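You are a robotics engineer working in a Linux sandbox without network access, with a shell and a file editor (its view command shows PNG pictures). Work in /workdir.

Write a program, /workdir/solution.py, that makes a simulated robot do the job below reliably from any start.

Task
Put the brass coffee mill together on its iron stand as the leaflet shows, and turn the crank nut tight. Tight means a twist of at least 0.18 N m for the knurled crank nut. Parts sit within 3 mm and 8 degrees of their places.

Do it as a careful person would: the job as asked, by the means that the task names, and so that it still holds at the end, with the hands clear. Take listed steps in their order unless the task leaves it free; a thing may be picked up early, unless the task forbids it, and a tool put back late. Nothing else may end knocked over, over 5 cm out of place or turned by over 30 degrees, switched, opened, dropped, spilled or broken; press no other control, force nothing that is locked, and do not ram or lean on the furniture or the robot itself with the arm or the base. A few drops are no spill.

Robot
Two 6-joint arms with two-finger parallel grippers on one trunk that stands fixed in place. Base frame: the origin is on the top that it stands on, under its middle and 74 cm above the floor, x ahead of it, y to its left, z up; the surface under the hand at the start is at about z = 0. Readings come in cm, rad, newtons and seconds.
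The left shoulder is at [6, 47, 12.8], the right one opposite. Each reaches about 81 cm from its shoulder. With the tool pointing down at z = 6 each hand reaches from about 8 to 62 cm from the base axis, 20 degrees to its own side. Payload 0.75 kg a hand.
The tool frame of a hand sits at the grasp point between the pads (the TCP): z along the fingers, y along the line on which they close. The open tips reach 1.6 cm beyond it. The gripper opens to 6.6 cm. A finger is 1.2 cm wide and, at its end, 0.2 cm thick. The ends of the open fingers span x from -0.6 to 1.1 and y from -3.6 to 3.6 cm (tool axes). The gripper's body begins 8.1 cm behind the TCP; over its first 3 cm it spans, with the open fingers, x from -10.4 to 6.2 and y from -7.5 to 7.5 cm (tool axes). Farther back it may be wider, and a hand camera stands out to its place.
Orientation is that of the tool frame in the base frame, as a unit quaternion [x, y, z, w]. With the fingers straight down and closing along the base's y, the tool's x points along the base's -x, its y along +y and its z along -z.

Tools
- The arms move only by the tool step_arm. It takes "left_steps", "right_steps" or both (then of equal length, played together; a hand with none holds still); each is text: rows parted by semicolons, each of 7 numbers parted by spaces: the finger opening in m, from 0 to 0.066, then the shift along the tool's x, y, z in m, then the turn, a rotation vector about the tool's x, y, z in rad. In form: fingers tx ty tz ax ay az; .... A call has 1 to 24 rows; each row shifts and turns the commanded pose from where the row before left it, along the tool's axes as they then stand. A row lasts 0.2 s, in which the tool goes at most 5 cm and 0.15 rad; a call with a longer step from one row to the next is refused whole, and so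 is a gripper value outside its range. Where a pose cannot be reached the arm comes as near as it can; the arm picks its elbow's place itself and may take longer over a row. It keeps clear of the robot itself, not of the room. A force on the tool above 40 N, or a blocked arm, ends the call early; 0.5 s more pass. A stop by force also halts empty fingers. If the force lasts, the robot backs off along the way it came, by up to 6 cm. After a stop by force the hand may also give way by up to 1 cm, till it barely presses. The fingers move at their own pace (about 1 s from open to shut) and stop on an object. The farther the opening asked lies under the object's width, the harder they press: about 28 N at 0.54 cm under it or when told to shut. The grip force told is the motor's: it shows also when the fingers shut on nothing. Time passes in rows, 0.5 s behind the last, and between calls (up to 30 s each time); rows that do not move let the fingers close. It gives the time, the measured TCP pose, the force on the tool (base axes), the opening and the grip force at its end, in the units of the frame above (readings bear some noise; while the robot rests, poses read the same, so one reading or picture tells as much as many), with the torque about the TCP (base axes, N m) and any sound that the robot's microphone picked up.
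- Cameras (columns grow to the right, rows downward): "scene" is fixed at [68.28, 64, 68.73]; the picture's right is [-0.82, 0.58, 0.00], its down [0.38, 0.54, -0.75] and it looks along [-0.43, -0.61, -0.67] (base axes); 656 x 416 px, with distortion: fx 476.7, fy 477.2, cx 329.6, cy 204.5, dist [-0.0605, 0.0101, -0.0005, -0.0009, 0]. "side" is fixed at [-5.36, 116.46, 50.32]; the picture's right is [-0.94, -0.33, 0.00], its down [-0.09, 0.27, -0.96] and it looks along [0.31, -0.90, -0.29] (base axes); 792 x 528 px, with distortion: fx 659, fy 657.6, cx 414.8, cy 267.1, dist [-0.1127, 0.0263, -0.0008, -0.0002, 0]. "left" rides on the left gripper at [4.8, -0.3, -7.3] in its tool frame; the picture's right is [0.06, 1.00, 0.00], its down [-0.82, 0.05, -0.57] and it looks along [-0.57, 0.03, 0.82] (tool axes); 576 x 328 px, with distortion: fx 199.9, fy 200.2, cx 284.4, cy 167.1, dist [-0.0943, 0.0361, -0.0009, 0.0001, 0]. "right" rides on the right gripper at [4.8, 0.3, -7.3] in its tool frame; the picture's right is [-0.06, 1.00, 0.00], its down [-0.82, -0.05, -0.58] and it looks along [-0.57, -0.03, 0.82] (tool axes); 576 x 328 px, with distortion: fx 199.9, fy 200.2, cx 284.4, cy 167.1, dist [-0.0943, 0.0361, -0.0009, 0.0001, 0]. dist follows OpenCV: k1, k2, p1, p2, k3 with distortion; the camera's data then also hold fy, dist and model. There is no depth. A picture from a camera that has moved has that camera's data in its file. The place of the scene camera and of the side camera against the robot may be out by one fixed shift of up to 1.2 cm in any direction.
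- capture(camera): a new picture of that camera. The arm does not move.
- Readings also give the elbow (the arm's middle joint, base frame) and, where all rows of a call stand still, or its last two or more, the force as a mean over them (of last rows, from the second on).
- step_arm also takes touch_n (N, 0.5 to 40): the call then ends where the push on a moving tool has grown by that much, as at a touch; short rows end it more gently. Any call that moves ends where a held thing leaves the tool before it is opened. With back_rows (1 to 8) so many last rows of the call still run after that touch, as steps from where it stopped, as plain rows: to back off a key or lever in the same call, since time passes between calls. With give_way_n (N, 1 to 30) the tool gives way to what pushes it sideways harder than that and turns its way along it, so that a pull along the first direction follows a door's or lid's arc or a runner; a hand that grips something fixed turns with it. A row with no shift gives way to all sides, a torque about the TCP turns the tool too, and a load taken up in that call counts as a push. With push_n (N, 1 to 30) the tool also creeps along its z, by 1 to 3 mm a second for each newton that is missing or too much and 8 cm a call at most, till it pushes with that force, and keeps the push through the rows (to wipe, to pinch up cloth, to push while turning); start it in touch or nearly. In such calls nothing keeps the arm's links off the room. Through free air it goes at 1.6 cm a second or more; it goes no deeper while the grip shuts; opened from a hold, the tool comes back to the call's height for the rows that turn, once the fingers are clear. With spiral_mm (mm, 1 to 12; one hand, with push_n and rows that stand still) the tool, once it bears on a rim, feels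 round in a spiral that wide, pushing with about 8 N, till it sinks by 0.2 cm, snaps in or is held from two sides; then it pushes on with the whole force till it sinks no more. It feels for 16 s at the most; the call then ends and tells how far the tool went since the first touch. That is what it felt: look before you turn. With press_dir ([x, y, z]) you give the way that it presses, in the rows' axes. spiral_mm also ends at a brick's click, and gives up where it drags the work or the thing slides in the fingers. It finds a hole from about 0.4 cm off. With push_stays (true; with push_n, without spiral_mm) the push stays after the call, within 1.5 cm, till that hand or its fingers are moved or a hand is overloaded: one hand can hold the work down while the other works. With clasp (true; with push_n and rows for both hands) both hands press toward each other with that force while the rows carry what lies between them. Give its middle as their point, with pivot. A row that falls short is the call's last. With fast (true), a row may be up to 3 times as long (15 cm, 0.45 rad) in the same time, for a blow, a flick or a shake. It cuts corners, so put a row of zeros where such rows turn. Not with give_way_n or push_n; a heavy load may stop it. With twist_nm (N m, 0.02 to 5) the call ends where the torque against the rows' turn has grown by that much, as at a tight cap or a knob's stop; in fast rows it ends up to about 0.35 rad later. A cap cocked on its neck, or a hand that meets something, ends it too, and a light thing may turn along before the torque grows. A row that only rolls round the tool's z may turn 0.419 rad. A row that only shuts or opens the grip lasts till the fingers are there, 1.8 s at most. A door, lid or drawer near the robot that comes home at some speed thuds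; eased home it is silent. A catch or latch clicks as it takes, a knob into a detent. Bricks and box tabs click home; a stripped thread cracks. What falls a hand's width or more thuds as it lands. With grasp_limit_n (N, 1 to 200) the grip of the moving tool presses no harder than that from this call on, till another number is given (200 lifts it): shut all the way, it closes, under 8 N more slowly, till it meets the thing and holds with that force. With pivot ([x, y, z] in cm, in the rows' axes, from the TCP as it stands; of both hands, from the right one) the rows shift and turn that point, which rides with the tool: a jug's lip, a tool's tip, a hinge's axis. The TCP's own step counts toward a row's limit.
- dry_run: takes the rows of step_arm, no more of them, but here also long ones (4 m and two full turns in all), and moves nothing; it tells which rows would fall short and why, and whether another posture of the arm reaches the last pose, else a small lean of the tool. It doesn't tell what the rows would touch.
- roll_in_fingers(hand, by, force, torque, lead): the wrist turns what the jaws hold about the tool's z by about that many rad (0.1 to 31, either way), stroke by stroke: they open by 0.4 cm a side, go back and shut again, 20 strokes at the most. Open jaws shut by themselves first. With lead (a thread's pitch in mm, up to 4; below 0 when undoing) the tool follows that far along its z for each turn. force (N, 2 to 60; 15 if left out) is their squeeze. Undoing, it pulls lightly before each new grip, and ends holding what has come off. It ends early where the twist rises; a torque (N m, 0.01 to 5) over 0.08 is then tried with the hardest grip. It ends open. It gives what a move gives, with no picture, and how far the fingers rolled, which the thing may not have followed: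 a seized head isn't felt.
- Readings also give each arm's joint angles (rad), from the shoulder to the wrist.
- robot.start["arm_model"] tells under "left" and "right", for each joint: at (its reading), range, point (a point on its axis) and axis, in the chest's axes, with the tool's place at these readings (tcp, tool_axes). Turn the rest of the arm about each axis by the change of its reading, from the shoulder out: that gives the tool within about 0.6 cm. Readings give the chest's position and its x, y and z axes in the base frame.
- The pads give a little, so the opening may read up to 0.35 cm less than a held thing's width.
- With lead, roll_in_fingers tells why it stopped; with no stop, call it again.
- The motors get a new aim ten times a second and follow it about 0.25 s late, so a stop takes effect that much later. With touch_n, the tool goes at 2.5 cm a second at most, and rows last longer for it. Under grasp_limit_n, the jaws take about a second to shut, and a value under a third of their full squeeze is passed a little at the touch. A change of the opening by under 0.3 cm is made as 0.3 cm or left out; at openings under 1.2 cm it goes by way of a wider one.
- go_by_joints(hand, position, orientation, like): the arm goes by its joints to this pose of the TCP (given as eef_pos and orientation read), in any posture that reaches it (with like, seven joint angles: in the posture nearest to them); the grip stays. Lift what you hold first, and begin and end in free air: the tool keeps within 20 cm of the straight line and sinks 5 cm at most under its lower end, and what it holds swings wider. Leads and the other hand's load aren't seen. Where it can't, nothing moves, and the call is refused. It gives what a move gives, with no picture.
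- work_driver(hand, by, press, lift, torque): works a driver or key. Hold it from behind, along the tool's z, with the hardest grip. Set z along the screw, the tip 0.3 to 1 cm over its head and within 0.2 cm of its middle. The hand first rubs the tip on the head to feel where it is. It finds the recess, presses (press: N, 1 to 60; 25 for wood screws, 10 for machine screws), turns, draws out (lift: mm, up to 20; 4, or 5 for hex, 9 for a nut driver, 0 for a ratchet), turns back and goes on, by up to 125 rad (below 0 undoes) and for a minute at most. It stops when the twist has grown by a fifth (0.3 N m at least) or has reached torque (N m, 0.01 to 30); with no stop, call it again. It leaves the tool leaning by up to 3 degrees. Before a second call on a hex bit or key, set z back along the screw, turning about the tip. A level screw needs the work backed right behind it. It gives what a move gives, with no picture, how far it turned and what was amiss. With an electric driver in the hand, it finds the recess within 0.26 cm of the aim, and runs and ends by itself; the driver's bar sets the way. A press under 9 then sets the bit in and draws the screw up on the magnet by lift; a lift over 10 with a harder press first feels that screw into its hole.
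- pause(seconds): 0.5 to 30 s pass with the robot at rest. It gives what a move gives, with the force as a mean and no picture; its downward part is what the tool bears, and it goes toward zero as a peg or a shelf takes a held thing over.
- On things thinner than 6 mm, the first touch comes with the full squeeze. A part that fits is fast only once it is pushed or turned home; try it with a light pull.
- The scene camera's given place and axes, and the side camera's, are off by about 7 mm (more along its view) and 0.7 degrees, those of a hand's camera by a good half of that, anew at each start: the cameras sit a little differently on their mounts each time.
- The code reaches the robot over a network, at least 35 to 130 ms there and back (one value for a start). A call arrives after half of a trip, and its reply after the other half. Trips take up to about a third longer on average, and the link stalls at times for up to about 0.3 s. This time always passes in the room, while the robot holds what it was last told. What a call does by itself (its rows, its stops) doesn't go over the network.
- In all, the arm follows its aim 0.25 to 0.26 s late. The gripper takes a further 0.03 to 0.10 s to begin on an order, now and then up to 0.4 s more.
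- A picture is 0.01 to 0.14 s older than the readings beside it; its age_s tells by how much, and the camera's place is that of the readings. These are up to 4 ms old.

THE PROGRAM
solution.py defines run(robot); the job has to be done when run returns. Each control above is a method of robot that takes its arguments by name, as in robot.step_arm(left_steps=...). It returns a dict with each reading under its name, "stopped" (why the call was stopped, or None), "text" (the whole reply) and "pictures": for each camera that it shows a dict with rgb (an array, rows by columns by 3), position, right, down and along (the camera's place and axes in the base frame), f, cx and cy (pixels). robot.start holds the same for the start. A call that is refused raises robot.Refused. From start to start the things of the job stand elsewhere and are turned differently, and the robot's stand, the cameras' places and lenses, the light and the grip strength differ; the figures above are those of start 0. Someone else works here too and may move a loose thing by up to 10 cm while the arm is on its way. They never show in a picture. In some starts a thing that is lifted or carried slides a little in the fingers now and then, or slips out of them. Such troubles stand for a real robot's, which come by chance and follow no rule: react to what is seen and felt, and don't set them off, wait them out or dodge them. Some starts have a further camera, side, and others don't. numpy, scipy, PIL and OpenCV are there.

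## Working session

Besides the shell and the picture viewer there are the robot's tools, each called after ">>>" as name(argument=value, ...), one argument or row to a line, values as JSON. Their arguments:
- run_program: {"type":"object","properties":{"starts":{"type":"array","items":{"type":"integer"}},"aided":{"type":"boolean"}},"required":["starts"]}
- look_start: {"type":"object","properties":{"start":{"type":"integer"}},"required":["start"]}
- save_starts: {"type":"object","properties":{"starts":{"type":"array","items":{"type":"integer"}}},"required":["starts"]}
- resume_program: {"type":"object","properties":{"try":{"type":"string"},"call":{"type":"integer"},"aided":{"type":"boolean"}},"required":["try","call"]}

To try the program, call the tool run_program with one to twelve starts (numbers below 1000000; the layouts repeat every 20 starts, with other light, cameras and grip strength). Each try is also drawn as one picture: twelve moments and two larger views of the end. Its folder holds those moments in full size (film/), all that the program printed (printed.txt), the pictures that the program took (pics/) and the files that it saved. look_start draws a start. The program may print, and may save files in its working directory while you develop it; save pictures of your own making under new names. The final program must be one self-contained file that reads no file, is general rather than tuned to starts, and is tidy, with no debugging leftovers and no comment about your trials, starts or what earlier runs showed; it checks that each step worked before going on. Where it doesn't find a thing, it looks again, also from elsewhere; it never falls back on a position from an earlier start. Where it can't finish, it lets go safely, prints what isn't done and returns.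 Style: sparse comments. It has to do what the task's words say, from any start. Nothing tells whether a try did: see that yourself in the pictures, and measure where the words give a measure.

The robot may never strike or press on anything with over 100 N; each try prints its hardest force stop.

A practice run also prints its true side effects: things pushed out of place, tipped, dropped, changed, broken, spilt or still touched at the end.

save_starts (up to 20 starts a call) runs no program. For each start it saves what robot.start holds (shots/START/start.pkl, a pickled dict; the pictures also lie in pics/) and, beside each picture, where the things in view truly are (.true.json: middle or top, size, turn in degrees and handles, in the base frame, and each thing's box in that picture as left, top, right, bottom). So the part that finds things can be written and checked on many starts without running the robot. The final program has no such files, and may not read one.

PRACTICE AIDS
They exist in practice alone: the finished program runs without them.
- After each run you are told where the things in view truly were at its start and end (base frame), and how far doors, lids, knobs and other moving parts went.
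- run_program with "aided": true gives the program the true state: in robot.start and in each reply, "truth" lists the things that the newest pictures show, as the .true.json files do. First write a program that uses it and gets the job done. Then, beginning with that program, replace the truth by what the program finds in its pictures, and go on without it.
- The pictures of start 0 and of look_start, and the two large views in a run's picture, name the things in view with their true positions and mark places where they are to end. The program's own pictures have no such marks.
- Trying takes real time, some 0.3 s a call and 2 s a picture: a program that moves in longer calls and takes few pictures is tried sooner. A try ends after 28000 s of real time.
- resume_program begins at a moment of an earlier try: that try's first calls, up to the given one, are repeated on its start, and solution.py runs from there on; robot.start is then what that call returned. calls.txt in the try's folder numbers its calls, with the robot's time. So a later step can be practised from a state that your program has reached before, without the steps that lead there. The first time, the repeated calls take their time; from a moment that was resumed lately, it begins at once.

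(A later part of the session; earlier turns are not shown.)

```bash
cd /workdir && cat src/f_room.py src/g_gauge.py src/h_job.py
```

```text
# ---------------------------------------------------------------- room

MARGIN = 2.5
POLE = Shape(Drum(5, 6), Drum(2.5, 80))
HOLDER = Shape(Drum(1.9, 1.0))


def find_board(views):
    """The board's pose, from its near edge and its ends; behind it stands the leaflet, which is white too."""
    P = table_grid(0.5, BOARD_TOP)
    seen = [steeply_seen(view, P) for view in views]
    white = (sum(whiteness(view, P) * s for view, s in zip(views, seen)) / (sum(seen) + 0.3)).astype(np.float32)
    X, Y = np.meshgrid(np.arange(-22, 22.1, 0.5), np.arange(-38, 38.1, 0.5))
    best = (-np.inf, None)
    for yaw in np.arange(-12, 13) * DEG:
        x, y = X * np.cos(yaw) + Y * np.sin(yaw), Y * np.cos(yaw) - X * np.sin(yaw)
        beyond = outside(-15 - x, np.abs(y) - 30)
        pattern = -beyond * np.exp(-beyond ** 2 / 5) * np.clip(14 - x, 0, 1)
        match = cv2.filter2D(white, -1, pattern.astype(np.float32), borderType=cv2.BORDER_CONSTANT)
        if match.max() > best[0]:
            best = (match.max(), pose(P.reshape(-1, 3)[match.argmax()] * [1, 1, 0], rot_z(yaw)))
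    return best[1]


class Room:
    """What the hands have to keep clear of, and ways around it."""

    def __init__(self, arms):
        self.arms, self.map, self.board, self.holder = arms, Map(arms), None, None
        self.stack = {'stand': np.eye(4)}
        arms[0].other, arms[1].other = arms[1], arms[0]

    @property
    def stand(self):
        return pose(self.map.spots['stand'].T[:3, 3])

    @property
    def nearer(self):
        """The arm whose shoulder is nearer to the stand."""
        return min(self.arms, key=lambda arm: norm(arm.shoulder - self.stand[:3, 3]))

    @property
    def loose(self):
        """The stand, and the parts that are neither on it nor in a hand."""
        return ['stand'] + [name for name in SHAPES if name not in [*self.stack, *(arm.part for arm in self.arms)]]

    def things(self):
        things = {name: spot.T for name, spot in self.map.spots.items()}
        if 'stand' in things:
            things.update({name: self.stand @ T for name, T in self.stack.items()})
        return things

    def above_floor(self, P):
        x, y, z = apply(inv(self.board), P).T
        return np.minimum(z, outside(np.abs(x) - 15, np.abs(y) - 30, z - BOARD_TOP))

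    def surfaced(self, T, eye):
        """A pose that was seen too deep in the board or the table, drawn back towards the camera."""
        sunk = max(0, -self.above_floor(T[None, :3, 3])[0] - 0.05)
        ray = eye - T[:3, 3]
        return pose(ray * sunk / ray[2]) @ T

    def distance(self, P, without=()):
        """How far points are from the leaflet, the camera pole, the spindle's holder and the parts."""
        x, y, z = apply(inv(self.board), P).T
        d = np.minimum(outside(0.891 * (16 - x) + 0.454 * z, np.abs(y) - 25, z - 26.5), POLE.distance(np.eye(4), P))
        if self.holder is not None:
            d = np.minimum(d, HOLDER.distance(self.holder, P))
        for name, T in self.things().items():
            low = P[:, 2] < T[2, 3] + SIZE[name][1] + 6
            if name not in without and low.any():
                d[low] = np.minimum(d[low], BULK[name].distance(T, P[low]))
        return d

    def from_arm(self, arm, q, P):
        T, joints, _ = arm.true_chain(q)
        d = np.min([np.linalg.norm(P - c, axis=1) for c in np.linspace(joints[2], joints[3], 7)], 0) - 4.5
        near = np.linalg.norm(P - apply(T, (0, 0, -10)), axis=1) < 21
        if near.any():
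            d[near] = np.minimum(d[near], arm.shape.distance(T, P[near]))
            if arm.part:
                d[near] = np.minimum(d[near], BULK[arm.part].distance(T @ arm.hold, P[near]))
        return d

    def clearance(self, arm, path):
        """The room that an arm has at each posture of a path."""
        P, other = np.vstack([arm.skin(q) for q in path]), arm.other
        d = np.min([self.distance(P), self.above_floor(P), self.from_arm(other, other.q, P) - 1], 0)
        return d.reshape(len(path), -1).min(1)

    def route(self, arm, goal, pulls):
        """The best of a number of ways to a posture, each by two points in the air, and how much room it lacks.

        pulls tell how the hand may draw back while it rises: how far, on what bearing, and first (1) or last (2)."""
        def travel(a, b):
            return np.linalg.norm(arm.skin(a)[::20] - arm.skin(b)[::20], axis=1).max()

        def between(a, b):
            return list(np.linspace(a, b, int(travel(a, b) / 2.4) + 2)[1:])

        def crowding(path):
            return 6 * (np.maximum(MARGIN - self.clearance(arm, path), 0) ** 2).sum()

        def ways_out(q):
            T = arm.true_chain(q)[0]
            yield 0.0, [q]
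            for lift, (pull, bearing, delay) in itertools.product((4, 9, 15, 22), pulls):
                shares, back = np.linspace(0, 1, int(np.hypot(lift, pull) / 2.2) + 2)[1:], -level(q[0] + bearing * DEG)
                path = [q] + [arm.nearest(pose(s ** (3 - delay) * lift * UP + s ** delay * pull * back) @ T)
                              for s in shares]
                yield np.hypot(lift, pull) + crowding(path[1:]), path

        ways = [(a + b + travel(out[-1], back[-1]), out, back)
                for (a, out), (b, back) in itertools.product(ways_out(arm.q), ways_out(goal))]
        best = (np.inf, None)
        for cost, out, back in sorted(ways, key=lambda way: way[0]):
            if cost < best[0]:
                middle = between(out[-1], back[-1])
                best = min(best, (cost + crowding(middle), out[1:] + middle + back[-2::-1]), key=lambda way: way[0])
        room = self.clearance(arm, [arm.q] + best[1])
        return best[1], min(room[0], room[-1], 1.5) - room.min(), room.min()

    def free_way(self, arm, goal):
        usual = [(0, 0, 2), (12, 0, 2)]
        for pulls in (usual, usual + list(itertools.product((6, 12), range(-120, 121, 40), (1, 2)))):
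            path, lack, room = self.route(arm, goal, pulls)
            if lack < 0.25:
                return path
        return path if lack < 0.5 or room > 0.3 else None

    def go(self, arm, T, make_way=True):
        """Takes a hand to a pose, or as near as it reaches; the other hand makes way if it has to."""
        goal = arm.nearest(T) if strain(arm.joints(T)) == np.inf else arm.joints(T)
        path = self.free_way(arm, goal)
        if path is None and make_way:
            self.park(arm.other, False)
            path = self.free_way(arm, goal)
        if path is None:
            raise Trouble('there is no free way for the %s hand' % arm.side)
        if not arm.follow(path):
            raise Trouble('the %s hand was stopped on its way' % arm.side)

    def park(self, arm, make_way=True):
        self.go(arm, arm.at_side(20, 36, 26, 0), make_way)


# ---------------------------------------------------------------- gauging a fit

def best_fit(view, shape, T, spread, good=0.5, **options):
    """Fits a shape, and tries again more widely while the fit is poor."""
    found = fit(view, shape, T, np.array(spread), **options)
    for wider in (1.0, 2.0, 3.0):
        if found.score < good:
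            again = fit(view, shape, T, np.array(spread) * wider, **options)
            found = again if again.score > found.score + 0.02 * wider else found
    return found


def spread_of(name, shift, lean, rise=None):
    return [shift, shift, shift if rise is None else rise, lean, lean, turn_spread(name, max(lean, shift / 5))]


def about(T, point):
    """Takes a small motion about a point to the same motion about the origin of T."""
    A = np.eye(6)
    A[:3, 3:] = np.cross(np.eye(3), point - T[:3, 3])
    return A


def motion(A, B, point):
    """The small motion about a point that takes pose A to pose B."""
    w = rotvec(B[:3, :3] @ A[:3, :3].T)
    return np.r_[B[:3, 3] - A[:3, 3] + np.cross(w, point - A[:3, 3]), w]


def tower_shape(stack):
    return Shape(*[solid.moved(T[2, 3]) for name, T in stack.items() if name != 'crank'
                   for solid in SHAPES[name].solids])


class Gauge:
    """Measures a part against the one it goes onto, with the cameras of both hands.

    One camera is sure across its view and unsure along it, so the two make up for each other."""

    def __init__(self, room, arm, name):
        self.room, self.arm, self.name = room, arm, name
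        self.towers = {eye: room.stand for eye in room.arms}
        self.doubt, self.score = 0.5, 0.0

    def fits(self, eye, part, mate):
        """The tower, the mate and the part in one camera's picture."""
        view, stack, arm = eye.look(), self.room.stack, self.arm
        shift = pose(self.towers[eye][:3, 3] - self.towers[arm][:3, 3])
        hand = [] if eye is arm else [(arm.shape, shift @ arm.tool)]
        tower = best_fit(view, tower_shape(stack), self.towers[eye], spread_of('stand', self.doubt, 0.01, 0.25), 0.42,
                         others=hand + [(SHAPES[self.name], shift @ part)])
        if tower.score > 0.36:
            self.towers[eye] = tower.T
        high = (0, 0, part[2, 3] - self.towers[arm][2, 3])
        part = pose(apply(self.towers[eye], high) - apply(self.towers[arm], high)) @ part if hand else part
        places = {name: self.towers[eye] @ T for name, T in stack.items()}
        around = [(SHAPES[name], T) for name, T in places.items() if name != mate and abs(T[2, 3] - part[2, 3]) < 9]
        own = best_fit(view, SHAPES[self.name], part, spread_of(self.name, 0.2 if hand else 0.12, 0.04), 0.42,
                       others=hand + around + [(SHAPES[mate], places[mate])], held=bool(eye.part))
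        under = fit(view, SHAPES[mate], places[mate], np.array(spread_of(mate, 0.07, 0.02)),
                    others=hand + around + [(SHAPES[self.name], own.T)])
        overlay(view, [tower, under, own])  # DEV
        return view, (tower, under, own)

    def __call__(self, part, mate, height):
        """The part's pose, and the point on the mate's axis at this height over the stand's foot."""
        stack, pictures = self.room.stack, []
        for eye in (self.arm, self.arm.other):
            pictures.append(self.fits(eye, part, mate))
            if eye is self.arm and pictures[0][1][2].score > 0.4:
                part = pictures[0][1][2].T
        scores = np.array([[found.score for found in fits] for _, fits in pictures])
        if scores[:, 0].max() < 0.36:
            raise Lost('stand', self.room.stand[:3, 3])
        self.doubt, self.score = 0.25, scores[:, 2].max()
        tower = self.towers[self.arm]
        poses, point = [tower, tower @ stack[mate], part], apply(tower, (0, 0, height))
        select = np.eye(24).reshape(4, 6, 24)
        play = (0.25, 0.03) if mate == 'spindle' and 'bearing' not in stack else (0.12, 0.015)
        droop = 4 if mate == 'crank' else 1
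        priors = [(select[0], np.r_[0, 0, 0, np.cross(tower[:3, 2], UP)], [0.6] * 3 + [0.012] * 3),
                  (select[1] - select[0], np.zeros(6), spread_of(mate, play[0], play[1] * droop, 0.1)),
                  (select[2], np.zeros(6), spread_of(self.name, 0.4, 0.1)),
                  (select[3], np.zeros(6), [1.0] * 3 + [0.012] * 3)]
        seen = []
        for second, (view, fits) in enumerate(pictures):
            ray = point - view.T[:3, 3]
            noise = np.diag([0.025] * 3 + [0.006] * 3) ** 2
            noise[:3, :3] += 0.012 ** 2 * np.outer(ray, ray)
            for k, found in enumerate(fits):
                if found.score > 0.33:
                    A = about(found.T, point)
                    W = np.linalg.inv(np.linalg.inv(A.T @ found.info @ A / 3 + 1e-4 * np.eye(6)) + noise)
                    seen.append((select[k] + second * select[3], motion(poses[k], found.T, point), W))
        x, trust = np.zeros(24), np.ones(len(seen))
        for _ in range(4):
            terms = [(J, z, np.diag(np.array(sd) ** -2.0)) for J, z, sd in priors]
            terms += [(J, z, W * t) for (J, z, W), t in zip(seen, trust)]
            x = np.linalg.solve(sum(J.T @ W @ J for J, _, W in terms), sum(J.T @ W @ z for J, z, W in terms))
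            trust = [1 / (1 + (z - J @ x) @ W @ (z - J @ x) / 12) for J, z, W in seen]
        self.tower, under, part = (nudged(T, about(T, point) @ d) for T, d in zip(poses, x.reshape(4, 6)))
        target = apply(under, (0, 0, height - stack[mate][2, 3]))
        if mate != 'stand':
            now = inv(self.tower) @ under
            stack[mate] = pose([*now[:2, 3], stack[mate][2, 3]], now[:3, :3])
        if self.arm.part:
            self.arm.hold = inv(self.arm.tool) @ part
        note_gauge(self, part, mate, target, height, scores, trust)  # DEV
        return part, target


def stack_offsets(room, views):
    """How far each outer part of the finished mill lies from its place over the stand, going by side views."""
    places = {name: pose(T[2, 3] * UP) for name, T in room.stack.items() if name not in ('spindle', 'ring', 'crank')}
    size = 3 * len(places) + 6 * len(views)
    H, g = np.eye(size) / 0.2 ** 2, np.zeros(size)
    sums = np.kron(np.tri(len(places), size // 3), np.eye(3)).reshape(-1, 3, size)
    sums[:, :, :3] = 0
    for k, view in enumerate(views):
        tower = best_fit(view, tower_shape(room.stack), room.stand, spread_of('stand', 0.5, 0.01, 0.25), 0.42)
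        if tower.score < 0.36:
            raise Trouble('the mill is not seen well')
        own, fits = size - 6 * (k + 1) + np.arange(6), []
        H[own, own] = np.repeat([1.0, 0.007], 3) ** -2
        g[own[3:]] = np.cross(tower.T[:3, 2], UP) / 0.007 ** 2
        for name, total in zip(places, sums):
            T = tower.T @ places[name]
            found = fit(view, SHAPES[name], T, np.array(spread_of(name, 0.15, 0.008, 0.12)),
                        others=[(SHAPES[other], tower.T @ U) for other, U in places.items() if other != name])
            fits.append(found)  # DEV
            if found.score > 0.33:
                J = np.vstack([total, np.zeros((3, size))])
                J[:, own] = about(T, tower.T[:3, 3])
                noise = np.diag([0.02] * 3 + [0.002] * 3) ** 2
                W = np.linalg.inv(np.linalg.inv(found.info / 3 + 1e-4 * np.eye(6)) + noise)
                H, g = H + J.T @ W @ J, g + J.T @ W @ motion(T, found.T, T[:3, 3])
        overlay(view, fits)  # DEV
    return dict(zip(places, sums @ np.linalg.solve(H, g)))


# ---------------------------------------------------------------- finding things

SURE = 0.6


class Scout:
    """Looks over the table with the hands' cameras and keeps the map."""

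    def __init__(self, room):
        self.room, self.map, self.lost, self.fallen = room, room.map, {}, set()

    def survey(self):
        arms, views = self.room.arms, []
        for arm in arms:
            arm.opening = 6.6
            arm.follow(arm.line(arm.at_side(20, 36, 24, -10), 3))
        for arm in arms:
            for place in ((20, 36, 22, -10), (34, 28, 22, -10), (28, 12, 22, 0), (14, 20, 22, -5), (24, 22, 21, 22)):
                arm.follow(arm.line(arm.at_side(*place), 3))
                views.append(arm.look())
            arm.find_mount(views[-5:])
            arm.follow(arm.line(arm.at_side(20, 38, 26, 0), 3))
        for view in views:
            self.map.sightings += detect(view, list(SHAPES))
        for doubt in (2.5, 1.0):
            self.map.identify(['stand'], doubt)
        for doubt in (1.0, 0.6, 0.4, 0.4):
            self.map.identify(list(SHAPES), doubt)
        for view in views:
            view.T = view.arm.camera(view.q)
        self.room.board = find_board(views)
        note_map(self)  # DEV
        self.search(list(SHAPES), views)

    def worth(self, view, P):
        """How well a picture shows each of these points: near, aslant, and not behind a tall part."""
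        eye = view.T[:3, 3]
        far = np.linalg.norm(P - eye, axis=1)
        slant = np.arccos((eye[2] - P[:, 2]) / far) / DEG
        worth = view.shows(view.project(P)) * np.minimum(1, (24 / far) ** 2)
        for name, T in self.room.things().items():
            if name in self.room.stack or name == 'barrel':
                radius, height = SIZE[name]
                block = Box(T[:3, 3] - (radius, radius, 0), T[:3, 3] + (radius, radius, height))
                worth *= (block.hits(eye, P - eye)[:, 0] > 1) | (block.distance(P) < 0)
        return worth * np.interp(slant, (5, 25, 52, 62), (0.2, 1, 1, 0))

    def search(self, names, views=()):
        """Looks from further places until these parts are found for sure."""
        views, grid = list(views), table_grid(3, 2.5).reshape(-1, 3)
        x, y, _ = apply(inv(self.room.board), grid).T
        likely = np.exp(-np.maximum(outside(np.abs(x) - 15, np.abs(y) - 30), 0) / 6) * (x < 17)
        for near in [self.lost[name] for name in names if name in self.lost]:
            likely = likely * 0.1 + np.exp(-(np.linalg.norm((grid - near)[:, :2], axis=1) / 13) ** 2) * (x < 17)
        for looks in range(14):
            doubtful = [name for name in names if self.map.support(name) < SURE - 0.02 * looks]
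            if not doubtful:
                return
            if looks == 7:
                self.fallen.update(name for name in doubtful if name in FALLEN and self.map.support(name) < 0.3)
            weak = [self.map.spots[name] for name in doubtful if name in self.map.spots]
            belief = np.clip([(spot.support - 0.15) / 0.35 for spot in weak], 0.1, 0.9)
            P = np.vstack([grid, *[apply(spot.T, UP) for spot in weak]])
            seen = sum((self.worth(view, P) for view in views), np.zeros(len(P)))
            unseen = likely * np.exp(-1.5 * seen[:len(grid)])
            interest = np.r_[unseen / unseen.sum() * (len(doubtful) - belief.sum()), belief * 0.6 ** seen[len(grid):]]
            views.append(self.go_and_see(P, interest, views).look())
            self.map.sightings += detect(views[-1], self.room.loose, self.fallen & set(names))
            self.map.identify(self.room.loose)
            note_map(self, doubtful)  # DEV

    def go_and_see(self, P, interest, views):
        """Sends a free hand to where it sees most of what is of interest."""
        room, options = self.room, []
        for arm in [arm for arm in room.arms if not arm.part]:
            view = copy.copy(arm.view)
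            for x, y, z, turn in itertools.product(range(4, 45, 8), range(-36, 37, 8), (15, 22), (-50, 0, 50)):
                q = arm.joints(arm.over(np.array([x, y, z]), 5, turn))
                if strain(q) < 2:
                    view.T = arm.camera(q)
                    fresh = min([1] + [norm(view.T[:3, 3] - old.T[:3, 3]) / 12 for old in views])
                    options.append((self.worth(view, P) @ interest * fresh, arm, q))
        return self.send(options, 4)

    def send(self, options, margin):
        """Takes a hand to the best of these postures that has room; options are worth, arm and joint angles."""
        room = self.room
        for worth, arm, q in sorted(options, key=lambda option: -option[0]):
            arm.opening = 6.6
            skin, other = arm.skin(q), arm.other
            if worth > -np.inf and min(room.distance(skin).min(), room.above_floor(skin).min()) > margin:
                if room.from_arm(other, other.q, skin).min() < 12:
                    room.park(other)
                room.go(arm, arm.true_chain(q)[0])
                return arm
        raise Trouble('there is no place to look from')

    def close_views(self, point):
        """Three pictures of a point from close by, from sides as different as the hands can reach."""
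        views = []
        for _ in range(3):
            options, rays = [], [unit(view.T[:3, 3] - point) for view in views]
            for arm, lean, turn, back in itertools.product(self.room.arms, (5, 20, 35), range(-90, 91, 30), (6, 9, 13)):
                q = arm.joints(backed(arm.over(point, lean, turn), back))
                fresh = min([1] + [norm(unit(arm.camera(q)[:3, 3] - point) - ray) for ray in rays])
                same = bool(views) and arm is views[-1].arm
                options.append((fresh + 0.3 * same - abs(lean - 20) / 200 - back / 20 - strain(q) / 12, arm, q))
            views.append(self.send(options, 2.2).look())
        return views

    def inspect(self, name):
        """Tells which way up a part lies that may have toppled."""
        middle, poses = blob_middle(name), [self.map.spots[name].T]
        point = apply(poses[0], middle)
        views = self.close_views(point)
        sightings = [s for view in views for s in detect(view, [name], [name]) if norm(apply(s.T, middle) - point) < 5]
        for s in sorted(sightings, key=lambda s: -s.likeness):
            for T in [s.T] + [s.T @ pose(SIZE[name][1] * UP, rot_y(np.pi))] * (name in ('cup', 'ring', 'barrel')):
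                if len(poses) < 24 and all(norm((T - U)[:3, 2]) + norm((T - U)[:3, 3]) / 5 > 0.25 for U in poses):
                    poses.append(T)
        around, verdicts = [(SHAPES[other], U) for other, U in self.room.things().items() if other != name], []
        for T in poses:
            spread = spread_of(name, 0.35, 0.02 if name in SHAFTS else 0.035)
            fits = [best_fit(view, SHAPES[name], T, spread, 0.5, others=around) for view in views]
            weight = sum(evidence(view, name, found) for view, found in zip(views, fits))
            verdicts.append((weight * (1 if toppled(T) else 1.1), max(fits, key=lambda found: found.score * found.seen)))
        note_verdicts(name, verdicts)  # DEV
        found = max(verdicts, key=lambda verdict: verdict[0])[1]
        if found.score < 0.45:
            raise Lost(name, point)
        self.map.spots[name].T, self.map.spots[name].sightings = found.T, ()

    def sight(self, arm, name, T, shift, lean):
        """A part's pose from close by."""
        view = arm.look()
        around = [(SHAPES[other], U) for other, U in self.room.things().items()
                  if other != name and norm(U[:3, 3] - T[:3, 3]) < 14]
        found = best_fit(view, SHAPES[name], T, spread_of(name, shift, lean, 0.6 * shift), 0.58, others=around)
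        overlay(view, [found])  # DEV
        note('sight', name, found.T[:3, 3] - T[:3, 3], 'tilt %.0f score %.2f like %.2f' % (tilt(found.T) / DEG, found.score, likeness(view, name, found)))  # DEV
        if found.score < 0.45:
            raise Lost(name, T[:3, 3])
        return self.room.surfaced(found.T, view.T[:3, 3])

    def watch(self, eye, height, busy):
        """Sends the free hand to look at the tower, clear of these postures of the other; says whether it could."""
        room, options = self.room, []
        arm, point = eye.other, apply(room.stand, height * UP)
        across = facing(arm.true_chain(busy[-1])[0])
        for far, lean, turn, above in itertools.product((11.5, 14.5, 18), (35, 45, 55), range(-30, 31, 15), (3, 7)):
            yaw = eye.azimuth(point) + turn * DEG
            q = eye.joints(pose(point - far * level(yaw) + above * UP, attitude(yaw, lean * DEG)))
            cost = strain(q) + 0.15 * far + 1.5 * abs(np.cos(yaw - across)) + 0.1 * above + 0.02 * abs(lean - 45)
            options.append((cost + min(1, 10 * norm(q - eye.q)), q))
        eye.opening = 6.6
        for cost, q in sorted(options, key=lambda option: option[0]):
            P = eye.skin(q)
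            if (cost < np.inf and min(room.distance(P).min(), room.above_floor(P).min()) > MARGIN
                    and all(room.from_arm(arm, posture, P).min() > 4 for posture in [arm.q, *busy])):
                if norm(q - eye.q) > 0.06 or eye.width < 6:
                    room.go(eye, eye.true_chain(q)[0], False)
                return True
        room.park(eye, False)
        return False

    def surround(self, height):
        """Sends both hands to look at the tower."""
        for eye in sorted(self.room.arms, key=lambda arm: norm((arm.tool - self.room.stand)[:2, 3])):
            self.watch(eye, height, [eye.other.q])

    def find_square(self):
        """The turn of the spindle's square, from close pictures that one hand takes from three sides."""
        arm = min(self.room.arms, key=lambda arm: norm((arm.tool - self.room.stand)[:2, 3]))
        top, yaws = apply(self.room.stand, 17.6 * UP), np.arange(0, 90, 5) * DEG
        square = Shape(Box((-0.34, -0.34, 0), (0.34, 0.34, 0.85), brass=False))
        thread = Lathe([(0, 0.85), (0.29, 0.85), (0.29, 1.55), (0.2, 1.7), (0, 1.7)], brass=False)
        crown = Shape(thread, SHAPES['bearing'].solids[1].moved(-3.2), SHAPES['cover'].solids[0].moved(-2.2))
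        scores = np.zeros(len(yaws))
        for turn in (0, -28, 28):
            self.room.go(arm, arm.over(top + 2.5 * UP - level(arm.azimuth(top) + turn * DEG), 20, turn))
            view = arm.look()
            found = best_fit(view, crown, pose(top), spread_of('cover', 0.3, 0.01), others=[(square, pose(top))])
            overlay(view, [found])  # DEV
            top = found.T[:3, 3] if found.score > 0.45 else top
            scores += [fit(view, square, pose(top, rot_z(yaw)), np.array([0.03, 0.03, 0.05, 0.003, 0.003, 0.02]),
                           others=[(Shape(thread), pose(top))], tries=300).score for yaw in yaws]
        scores = sum(weight * np.roll(scores, k) for k, weight in zip(range(-2, 3), (1, 2, 3, 2, 1)))
        note('square %.0f' % (yaws[scores.argmax()] / DEG), (scores * 100 / 27).astype(int), tstr('spindle'))  # DEV
        return yaws[scores.argmax()]
```

```bash
cd /workdir && cat src/i_build.py src/k_run.py
```

```text
# ---------------------------------------------------------------- building the mill

def opening_for(width):
    return min(6.6, round(width + 2.0, 1))


class Step:
    """How a part is held and where it goes; heights are those of its foot over the stand's.

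    gates lists what it has to be threaded onto: the mate, the height at which they meet, and the aim's allowance."""

    def __init__(self, seat, gates, grip_height, leans, width):
        self.seat, self.gates, self.grip_height, self.leans, self.width = seat, gates, grip_height, leans, width
        self.opening = opening_for(width)
        self.hover = gates[0][1] + 2.5
        self.watch_height = 8.0 if seat < 10 else 18.0


TIP = 19.3
STEPS = {
    'cup': Step(1.4, [('stand', 3.6, 0.25)], 3.4, (20, 10, 30, 40), 5.1),
    'housing': Step(5.4, [('cup', 6.2, 0.25)], 1.8, (20, 10, 30, 40), 5.1),
    'spindle': Step(5.6, [('housing', 6.6, 0.2)], 5.5, (32, 40, 50, 56), 1.0),
    'ring': Step(7.0, [('spindle', TIP, 0.5), ('housing', 8.0, 0.2)], 2.0, (32, 40), 4.4),
    'barrel': Step(8.0, [('spindle', TIP, 0.6), ('ring', 9.4, 0.2)], 5.3, (25, 15, 35, 45), 5.1),
    'bearing': Step(14.4, [('spindle', TIP, 0.2), ('barrel', 15.0, 0.15)], 2.15, (20, 10, 30, 40), 1.8),
    'cover': Step(15.4, [('spindle', TIP, 0.35), ('bearing', 17.2, 0.2)], 0.0, (15, 5, 25, 35), 5.1),
    'crank': Step(17.6, [('spindle', TIP, 0.15), ('spindle', 18.45, 0.25)], 0.0, (15, 5, 25, 35), 2.1),
    'nut': Step(19.0, [('crank', TIP, 0.15)], 0.85, (10, 0, 20, 30), 2.6),
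}
# Where the fingertips press on a part that sits tight: the jaws' opening and the height over its foot.
RIMS = {'cup': (4.5, 4.8), 'housing': (4.5, 2.6), 'ring': (3.6, 2.4), 'barrel': (4.5, 7.0), 'bearing': (4.2, 1.0),
        'cover': (2.6, 1.6)}
OUT_OF_REACH = 30


def grip_pose(name, yaw, lean):
    """The tool's pose in a part's frame, with the fingertips clear of what the part stands on."""
    height = max(STEPS[name].grip_height, 0.12 + 0.5 * np.cos(lean) + 0.55 * np.sin(lean))
    return pose(height * UP, attitude(yaw, lean)) @ pose(-PAD)


def handle_pose(name, yaw, lean):
    """The tool's pose in the frame of a toppled part, for standing it up again."""
    return pose(FALLEN[name].handle, attitude(yaw, lean)) @ pose(-PAD)


def needs_righting(name, T):
    return toppled(T) and name != 'spindle'


class Builder:
    """Takes the parts one by one and puts them on the tower."""

    def __init__(self, scout):
        self.scout, self.room, self.map, self.stack = scout, scout.room, scout.map, scout.room.stack
        self.square, self.righting = None, False

    def holding(self, arm, name, hold, foot, turn=0.0):
        """The tool's pose that holds a part upright at this point, the crank in line with the spindle's square."""
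        yaw = self.square + turn if name == 'crank' == arm.part else arm.azimuth(foot) - facing(hold[:3, :3].T)
        if name == 'spindle' and hold[2, 2] > -np.cos(45 * DEG):
            yaw += np.sign(arm.shoulder[1]) * 35 * DEG  # a hand that leans this far needs its wrist bent sideways
        return pose(foot, rot_z(yaw)) @ inv(hold)

    def postures(self, arm, name, hold):
        """The arm's joint angles as it takes a part down to its seat."""
        heights = np.linspace(STEPS[name].hover, STEPS[name].seat, 3)
        return [arm.joints(self.holding(arm, name, hold, apply(self.room.stand, h * UP))) for h in heights]

    def placing_cost(self, arm, name, hold):
        return min(OUT_OF_REACH, max(strain(q) for q in self.postures(arm, name, hold)))

    def grip_cost(self, arm, name, G, opening):
        cost = (strain(arm.joints(G)) + strain(arm.joints(backed(G, 6)))) / 2 if G[2, 2] < -0.35 else np.inf
        if cost < np.inf:
            skin = gripper(opening).skin
            P = np.vstack([apply(backed(G, d), skin) for d in (0, 3, 6)])
            room = self.room.distance(P, [name]).min()
            above = self.room.distance(np.vstack([apply(raised(G, d), skin) for d in (4, 9)]), [name]).min()
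            cost += 1.5 * max(0, 2.2 - room) ** 2 + 40 * max(0, 0.4 - room) + 2 * max(0, 1.5 - above)
            cost += 30 * max(0, 0.05 - self.room.above_floor(P).min())
        return cost

    def choose_grip(self, name, T):
        """The cost, the arm, the grip and the part's width in it that are best for a part that lies at T."""
        options, leans, righting = [], STEPS[name].leans, needs_righting(name, T)
        grip_at, width = (handle_pose, FALLEN[name].width) if righting else (grip_pose, STEPS[name].width)
        if name == 'crank':
            yaws = np.array([0, np.pi]) + np.pi / 2 * righting
        else:
            yaws = np.arctan2(T[2, 1], T[2, 0]) + np.arange(0, 360, 15) * DEG
        for arm, lean in itertools.product(self.room.arms, range(-145, 146, 5) if righting else leans):
            if righting:
                later = max(0, abs(lean - 4) - 40) / 15 + max(0, abs(lean - 4) - 52) / 5
            else:
                later = self.placing_cost(arm, name, inv(grip_at(name, 0, lean * DEG))) + abs(lean - leans[0]) / 15
            for grip in [grip_at(name, yaw, lean * DEG) for yaw in yaws]:
                options.append((self.grip_cost(arm, name, T @ grip, opening_for(width)) + later, arm, grip, width))
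        return min(options, key=lambda option: option[0])

    def aim_crank(self, arm):
        """Of the four ways that the crank fits, takes one that suits this arm and leaves room for the later steps."""
        options, turner = [], self.room.nearer
        barred = turner.azimuth(self.room.stand[:3, 3]) - np.sign(turner.shoulder[1]) * 80 * DEG
        for self.square in self.square + np.arange(4) * np.pi / 2:
            self.stack['crank'] = pose(STEPS['crank'].seat * UP, rot_z(self.square))
            nut = self.choose_grip('nut', self.map.spots['nut'].T)[0] if 'nut' in self.map.spots else 0
            in_the_way = 10 * max(0, 1.1 - abs(wrap(self.square - barred)))
            options.append((self.placing_cost(arm, 'crank', arm.hold) + min(nut, 20) + in_the_way, self.square))
            del self.stack['crank']
        self.square = min(options)[1]

    def take(self, name):
        """Picks a part up; returns the arm that holds it."""
        self.scout.search([name])
        if name not in self.map.spots:
            raise Trouble('the %s is nowhere to be seen' % name)
        if name in self.scout.fallen:
            self.scout.inspect(name)
        spot = self.map.spots[name]
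        spot.T = self.room.surfaced(spot.T, spot.T[:3, 3] + UP)
        self.righting = needs_righting(name, spot.T)
        cost, arm, grip, width = self.choose_grip(name, spot.T)
        note('grip', name, arm.side, 'lean %.0f/%.0f' % (np.arccos(-grip[2, 2]) / DEG, np.arccos(-(spot.T @ grip)[2, 2]) / DEG), 'cost %.1f' % cost, arm.joints(spot.T @ grip))  # DEV
        if cost == np.inf:
            raise Trouble('the %s is out of reach' % name)
        if self.righting:
            self.room.park(arm.other)
        else:
            busy = [arm.joints(backed(spot.T @ grip, d)) for d in (0, 6)] + self.postures(arm, name, inv(grip))
            self.scout.watch(arm.other, STEPS[name].watch_height, busy)
        arm.opening = opening_for(width)
        self.room.go(arm, backed(spot.T @ grip, 6))
        for shift, back in ((0.4, 2.0), (0.2, 0.0)):
            lean = shift / max(4, SIZE[name][1]) if spot.floor is None else 0.015
            spot.T = self.scout.sight(arm, name, spot.T, shift, lean)
            arm.settle(backed(spot.T @ grip, back), PAD, 0.08 + back / 10, 0.12 + back / 5)
        note_grasp(arm, name, spot.T @ grip)  # DEV
        arm.jaws(0)
        if abs(arm.width + 0.15 - width) > 0.45:
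            arm.let_go(opening_for(width))
            raise Lost(name, spot.T[:3, 3])
        if name == 'spindle' and self.room.holder is None and not toppled(spot.T):
            self.room.holder = spot.T
        self.map.vacate(name)
        arm.part, arm.hold, arm.grip_width = name, inv(arm.tool) @ spot.T, arm.width
        arm.follow([arm.nearest(raised(arm.tool, dz)) for dz in (0.8, 1.6, 2.6, 4.0)])
        view = arm.look()
        found = best_fit(view, SHAPES[name], arm.tool @ arm.hold, spread_of(name, 0.2, 0.05), held=True)
        overlay(view, [found])  # DEV
        note('held', name, arm.width, (inv(arm.tool) @ found.T - arm.hold)[:3, 3], 'tilt %.0f score %.2f' % (tilt(found.T) / DEG, found.score), tstr(name))  # DEV
        if found.score > 0.4:
            arm.hold = inv(arm.tool) @ found.T
        if name == 'crank' and not self.righting:
            self.aim_crank(arm)
        return arm

    def resting_place(self, arm, tilts):
        """A free place on the board for the held part, and how it is to be turned and tilted there."""
        name, room, options = arm.part, self.room, []
        places = apply(room.board, [(x, y, BOARD_TOP) for x in range(-9, 10, 3) for y in range(-24, 25, 4)])
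        reach = 5.0 if name in SHAFTS else SIZE[name][0]
        costs = 2 * np.maximum(0, 5 + reach - room.distance(places)) + 0.1 * np.hypot(places[:, 0] - 27, places[:, 1])
        sideways = unit(np.cross(arm.hold[2, :3], UP)) if name != 'crank' else (np.sign(arm.hold[2, 1]), 0, 0)
        middle = (3.6, 0, 1) if name == 'crank' else SIZE[name][1] / 2 * UP
        for angle, yaw in itertools.product(tilts, range(0, 360, 20)):
            T = pose(R=rot_z(yaw * DEG) @ rot(-np.array(sideways) * angle * DEG)) @ pose(-np.array(middle))
            T = raised(T, -SHAPES[name].lowest(T))
            for k in np.argsort(costs)[:12]:
                U = pose(places[k]) @ T
                cost = self.grip_cost(arm, name, U @ inv(arm.hold), opening_for(arm.grip_width + 0.15))
                options.append((cost + costs[k] + angle / 8, U))
        cost, T = min(options, key=lambda option: option[0])
        note('set down', name, 'tilt %.0f lean %.0f cost %.1f' % (tilt(T) / DEG, np.arccos(-(T @ inv(arm.hold))[2, 2]) / DEG, cost), apply(T, middle), arm.joints(T @ inv(arm.hold)))  # DEV
        if cost == np.inf:
            raise Trouble('there is no place for the %s' % name)
        return T

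    def set_down(self, arm):
        """Puts the held part where both hands can get at it: on its foot if the grip allows, else on its side."""
        name = arm.part
        self.room.park(arm.other)
        T = self.resting_place(arm, [*range(0, FALLEN[name].steady + 1, 5), min(95, FALLEN[name].angles[0])])
        self.room.go(arm, raised(T, 4) @ inv(arm.hold))
        arm.settle(raised(T, 1.4) @ inv(arm.hold), PAD, 0.3, 0.2)
        arm.lower(PAD, 2.4)
        self.map.spots[name] = Spot(name, arm.tool @ arm.hold)
        self.scout.fallen.add(name)
        arm.let_go(opening_for(arm.grip_width + 0.15))
        note('released', tstr(name))  # DEV

    def align(self, gauge, mate, height, allowance, attempt):
        """Brings the held part over its mate, just above this height; returns the point to aim its foot at."""
        arm = gauge.arm
        aside = level(2.4 * attempt) * 0.03 * attempt * (attempt > 1)
        turn = (0, 0, 6, -6, 0, 12, -12)[attempt] * DEG
        for tries in range(8):
            part, target = gauge(arm.tool @ arm.hold, mate, height)
            miss = part[:3, 3] - target - aside
            over = np.clip(miss[2], 0.55, min(0.6 + norm(miss[:2]), 2.0))
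            goal = self.holding(arm, arm.part, arm.hold, target + aside + over * UP, turn)
            skew = norm(rotvec(goal[:3, :3] @ arm.tool[:3, :3].T))
            close = norm(miss[:2]) < allowance + 0.02 * tries and 0.22 < miss[2] < 0.7 + 3 * allowance
            if close and skew < (2.5 + 0.5 * tries) * DEG:
                return target + aside
            if strain(arm.joints(goal)) == np.inf:
                break
            arm.settle(goal, arm.hold[:3, 3], 0.06 + 0.1 * norm(miss[:2]), 0.2 + 0.1 * norm(miss[:2]))
        raise Trouble('the %s cannot be lined up' % gauge.name)

    def thread(self, gauge, gate, end, last):
        """Takes the held part through a gate and down to the height end."""
        arm, (mate, height, allowance) = gauge.arm, gate
        for attempt in range(7):
            mouth = self.align(gauge, mate, height, allowance, attempt)
            foot = height + (arm.tool @ arm.hold)[2, 3] - mouth[2]
            for again in range(3):
                foot -= arm.lower(arm.hold[:3, 3], foot - end, mouth)
                note('lowered to %.2f of %.2f' % (foot, end))  # DEV
                if foot < end + 0.25 and not last:
                    return
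                part, mouth = gauge(arm.tool @ arm.hold, mate, height)
                miss = part[:3, 3] - mouth
                foot = height + miss[2]
                # A part that is well in sinks the rest of the way once the fingers are off it, or is pressed home.
                if (foot < end + 0.3 or again and last) and miss[2] < -0.05 and norm(miss[:2]) < 0.25:
                    return
                if last and attempt > 1 and gauge.name in RIMS and miss[2] < 0.15 and norm(miss[:2]) < 0.12:
                    return
                if miss[2] > -0.25:
                    break
                arm.settle(self.holding(arm, arm.part, arm.hold, mouth + miss[2] * UP), arm.hold[:3, 3], 0.05, 0.3)
        raise Trouble('the %s does not go on' % gauge.name)

    def put_on(self, arm):
        name, step = arm.part, STEPS[arm.part]
        hover = apply(self.room.stand, step.hover * UP)
        if norm((arm.tool @ arm.hold)[:2, 3] - hover[:2]) > 2:
            self.room.go(arm, self.holding(arm, name, arm.hold, hover - 4 * level(arm.azimuth(hover))))
        self.scout.watch(arm.other, step.watch_height, self.postures(arm, name, arm.hold))
        gauge = Gauge(self.room, arm, name)
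        ends = [min(low[1] + 0.6, high[1] - 0.5) for high, low in zip(step.gates, step.gates[1:])] + [step.seat]
        try:
            for gate, end in zip(step.gates, ends):
                if end == step.seat or (arm.tool @ arm.hold)[2, 3] - self.room.stand[2, 3] > gate[1] - 0.4:
                    self.thread(gauge, gate, end, end == step.seat)
            part = arm.tool @ arm.hold
        except Lost as lost:
            if lost.name != name:
                raise
            part = pose(apply(gauge.towers[arm], step.seat * UP), (arm.tool @ arm.hold)[:3, :3])
        arm.let_go(step.opening)
        self.check_seat(gauge, part)

    def press_home(self, arm, name, part, force):
        opening, height = RIMS[name]
        top = apply(part, height * UP)
        T = arm.over(top, STEPS[name].leans[0] if name == 'ring' else 15) @ pose(-FINGERTIP)
        arm.jaws(opening)
        arm.follow(arm.line(raised(T, 2)))
        arm.settle(raised(T, 0.9), FINGERTIP, 0.05, 0.2)
        arm.lower(FINGERTIP, 1.2)
        arm.push(force)
        arm.let_go(STEPS[name].opening)

    def check_seat(self, gauge, part):
        name, step = gauge.name, STEPS[gauge.name]
        for force in (22, 30, None):
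            part, seat = gauge(part, step.gates[-1][0], step.seat)
            miss = part[:3, 3] - seat
            if gauge.score < 0.42 or miss[2] < -0.45:
                raise Lost(name, seat, True)
            if not (force and name in RIMS and miss[2] > 0.25 and norm(miss[:2]) < 0.35 and tilt(part) < 9 * DEG):
                break
            self.press_home(gauge.arm, name, part, force)
            part = raised(part, -miss[2] / 2)
        if norm(miss[:2]) > 0.35 or miss[2] > 0.4 or tilt(part) > (14 if name in ('crank', 'nut') else 6) * DEG:
            self.map.spots[name] = Spot(name, part)
            raise Trouble('the %s is not on its seat' % name)
        self.stack[name] = pose([*(inv(gauge.tower) @ part)[:2, 3], step.seat], part[:3, :3])

    def is_on(self, name):
        """Whether a part that was lost sight of at the tower sits in its place after all."""
        room, step = self.room, STEPS[name]
        if name in self.map.spots or norm((self.scout.lost.get(name, np.zeros(3)) - room.stand[:3, 3])[:2]) > 3:
            return False
        self.scout.surround(step.watch_height)
        try:
            self.check_seat(Gauge(room, room.nearer, name), room.stand @ pose(step.seat * UP, rot_z(self.square or 0)))
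        except Lost as lost:
            if lost.name != name:
                raise
        return name in self.stack

    def add(self, name):
        self.scout.search(['stand'])
        if 'stand' not in self.map.spots:
            raise Trouble('the stand is nowhere to be seen')
        if name == 'crank' and self.square is None:
            self.square = self.scout.find_square()
        arm = next((arm for arm in self.room.arms if arm.part == name), None)
        if arm or not self.is_on(name):
            arm = arm or self.take(name)
            if self.righting or self.placing_cost(arm, name, arm.hold) == OUT_OF_REACH:
                self.set_down(arm)
            else:
                self.put_on(arm)


# ---------------------------------------------------------------- the job

class Job:
    def __init__(self, robot):
        self.robot = robot
        self.room = Room([Arm(robot, 'left'), Arm(robot, 'right')])
        self.scout = Scout(self.room)
        self.builder = Builder(self.scout)
        self.tightener, self.askew = None, None

    @property
    def missing(self):
        return [name for name in STEPS if name not in self.room.stack]

    @property
    def undone(self):
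        steps = ['put on the ' + name for name in self.missing]
        if not (self.tightener and self.tightener.tight):
            return steps + ['tighten the nut']
        return ['check the mill'] if self.askew is None else ['seat the ' + name for name in self.askew]

    def advance(self):
        if self.missing:
            self.tightener = None
            self.builder.add(self.missing[0])
            return
        self.tightener = self.tightener or Tightener(self.scout)
        if not self.tightener.tight:
            self.tightener.screw_down()
        else:
            self.askew = self.tightener.straighten()

    def recover(self, trouble):
        """Frees the empty hands, and marks a part that has gone from its place as one to look for."""
        for arm in self.room.arms:
            if not arm.part:
                arm.back_off()
        if isinstance(trouble, Lost) and not (self.tightener and self.tightener.tight):
            if trouble.name != 'stand':
                self.room.stack.pop(trouble.name, None)
            self.room.map.vacate(trouble.name)
            self.scout.lost[trouble.name] = trouble.place
            if trouble.fell:
                self.scout.fallen.add(trouble.name)

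    def run(self):
        self.scout.survey()
        attempts, trouble = collections.Counter(), None
        while self.askew is None:
            attempts[self.undone[0]] += 1
            if attempts[self.undone[0]] > 10:
                raise trouble or Trouble('the grip that is needed cannot be had')
            try:
                if trouble:
                    self.recover(trouble)
                checkpoint(self, self.undone[0].split()[-1 if self.missing else 0])  # DEV
                self.advance()
                trouble = None
            except Trouble as error:
                trouble = error
                print('Setback:', trouble)
                note('setback')  # DEV
        checkpoint(self, 'end')  # DEV

    def withdraw(self):
        """Sets down what is still held and takes both hands clear."""
        for arm in sorted(self.room.arms, key=lambda arm: not arm.part):
            try:
                if arm.part:
                    self.builder.set_down(arm)
                else:
                    arm.back_off()
                self.room.park(arm)
            except (Trouble, self.robot.Refused) as trouble:
                print('The %s hand could not go back: %s' % (arm.side, trouble))


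def run(robot):
    job = Job(robot)
    try:
        job.run()
    except (Trouble, robot.Refused) as trouble:
        print('Giving up:', trouble)
    job.withdraw()
    print('Not done: ' + ', '.join(job.undone) if job.undone else 'The mill is put together and its nut is tight.')
```

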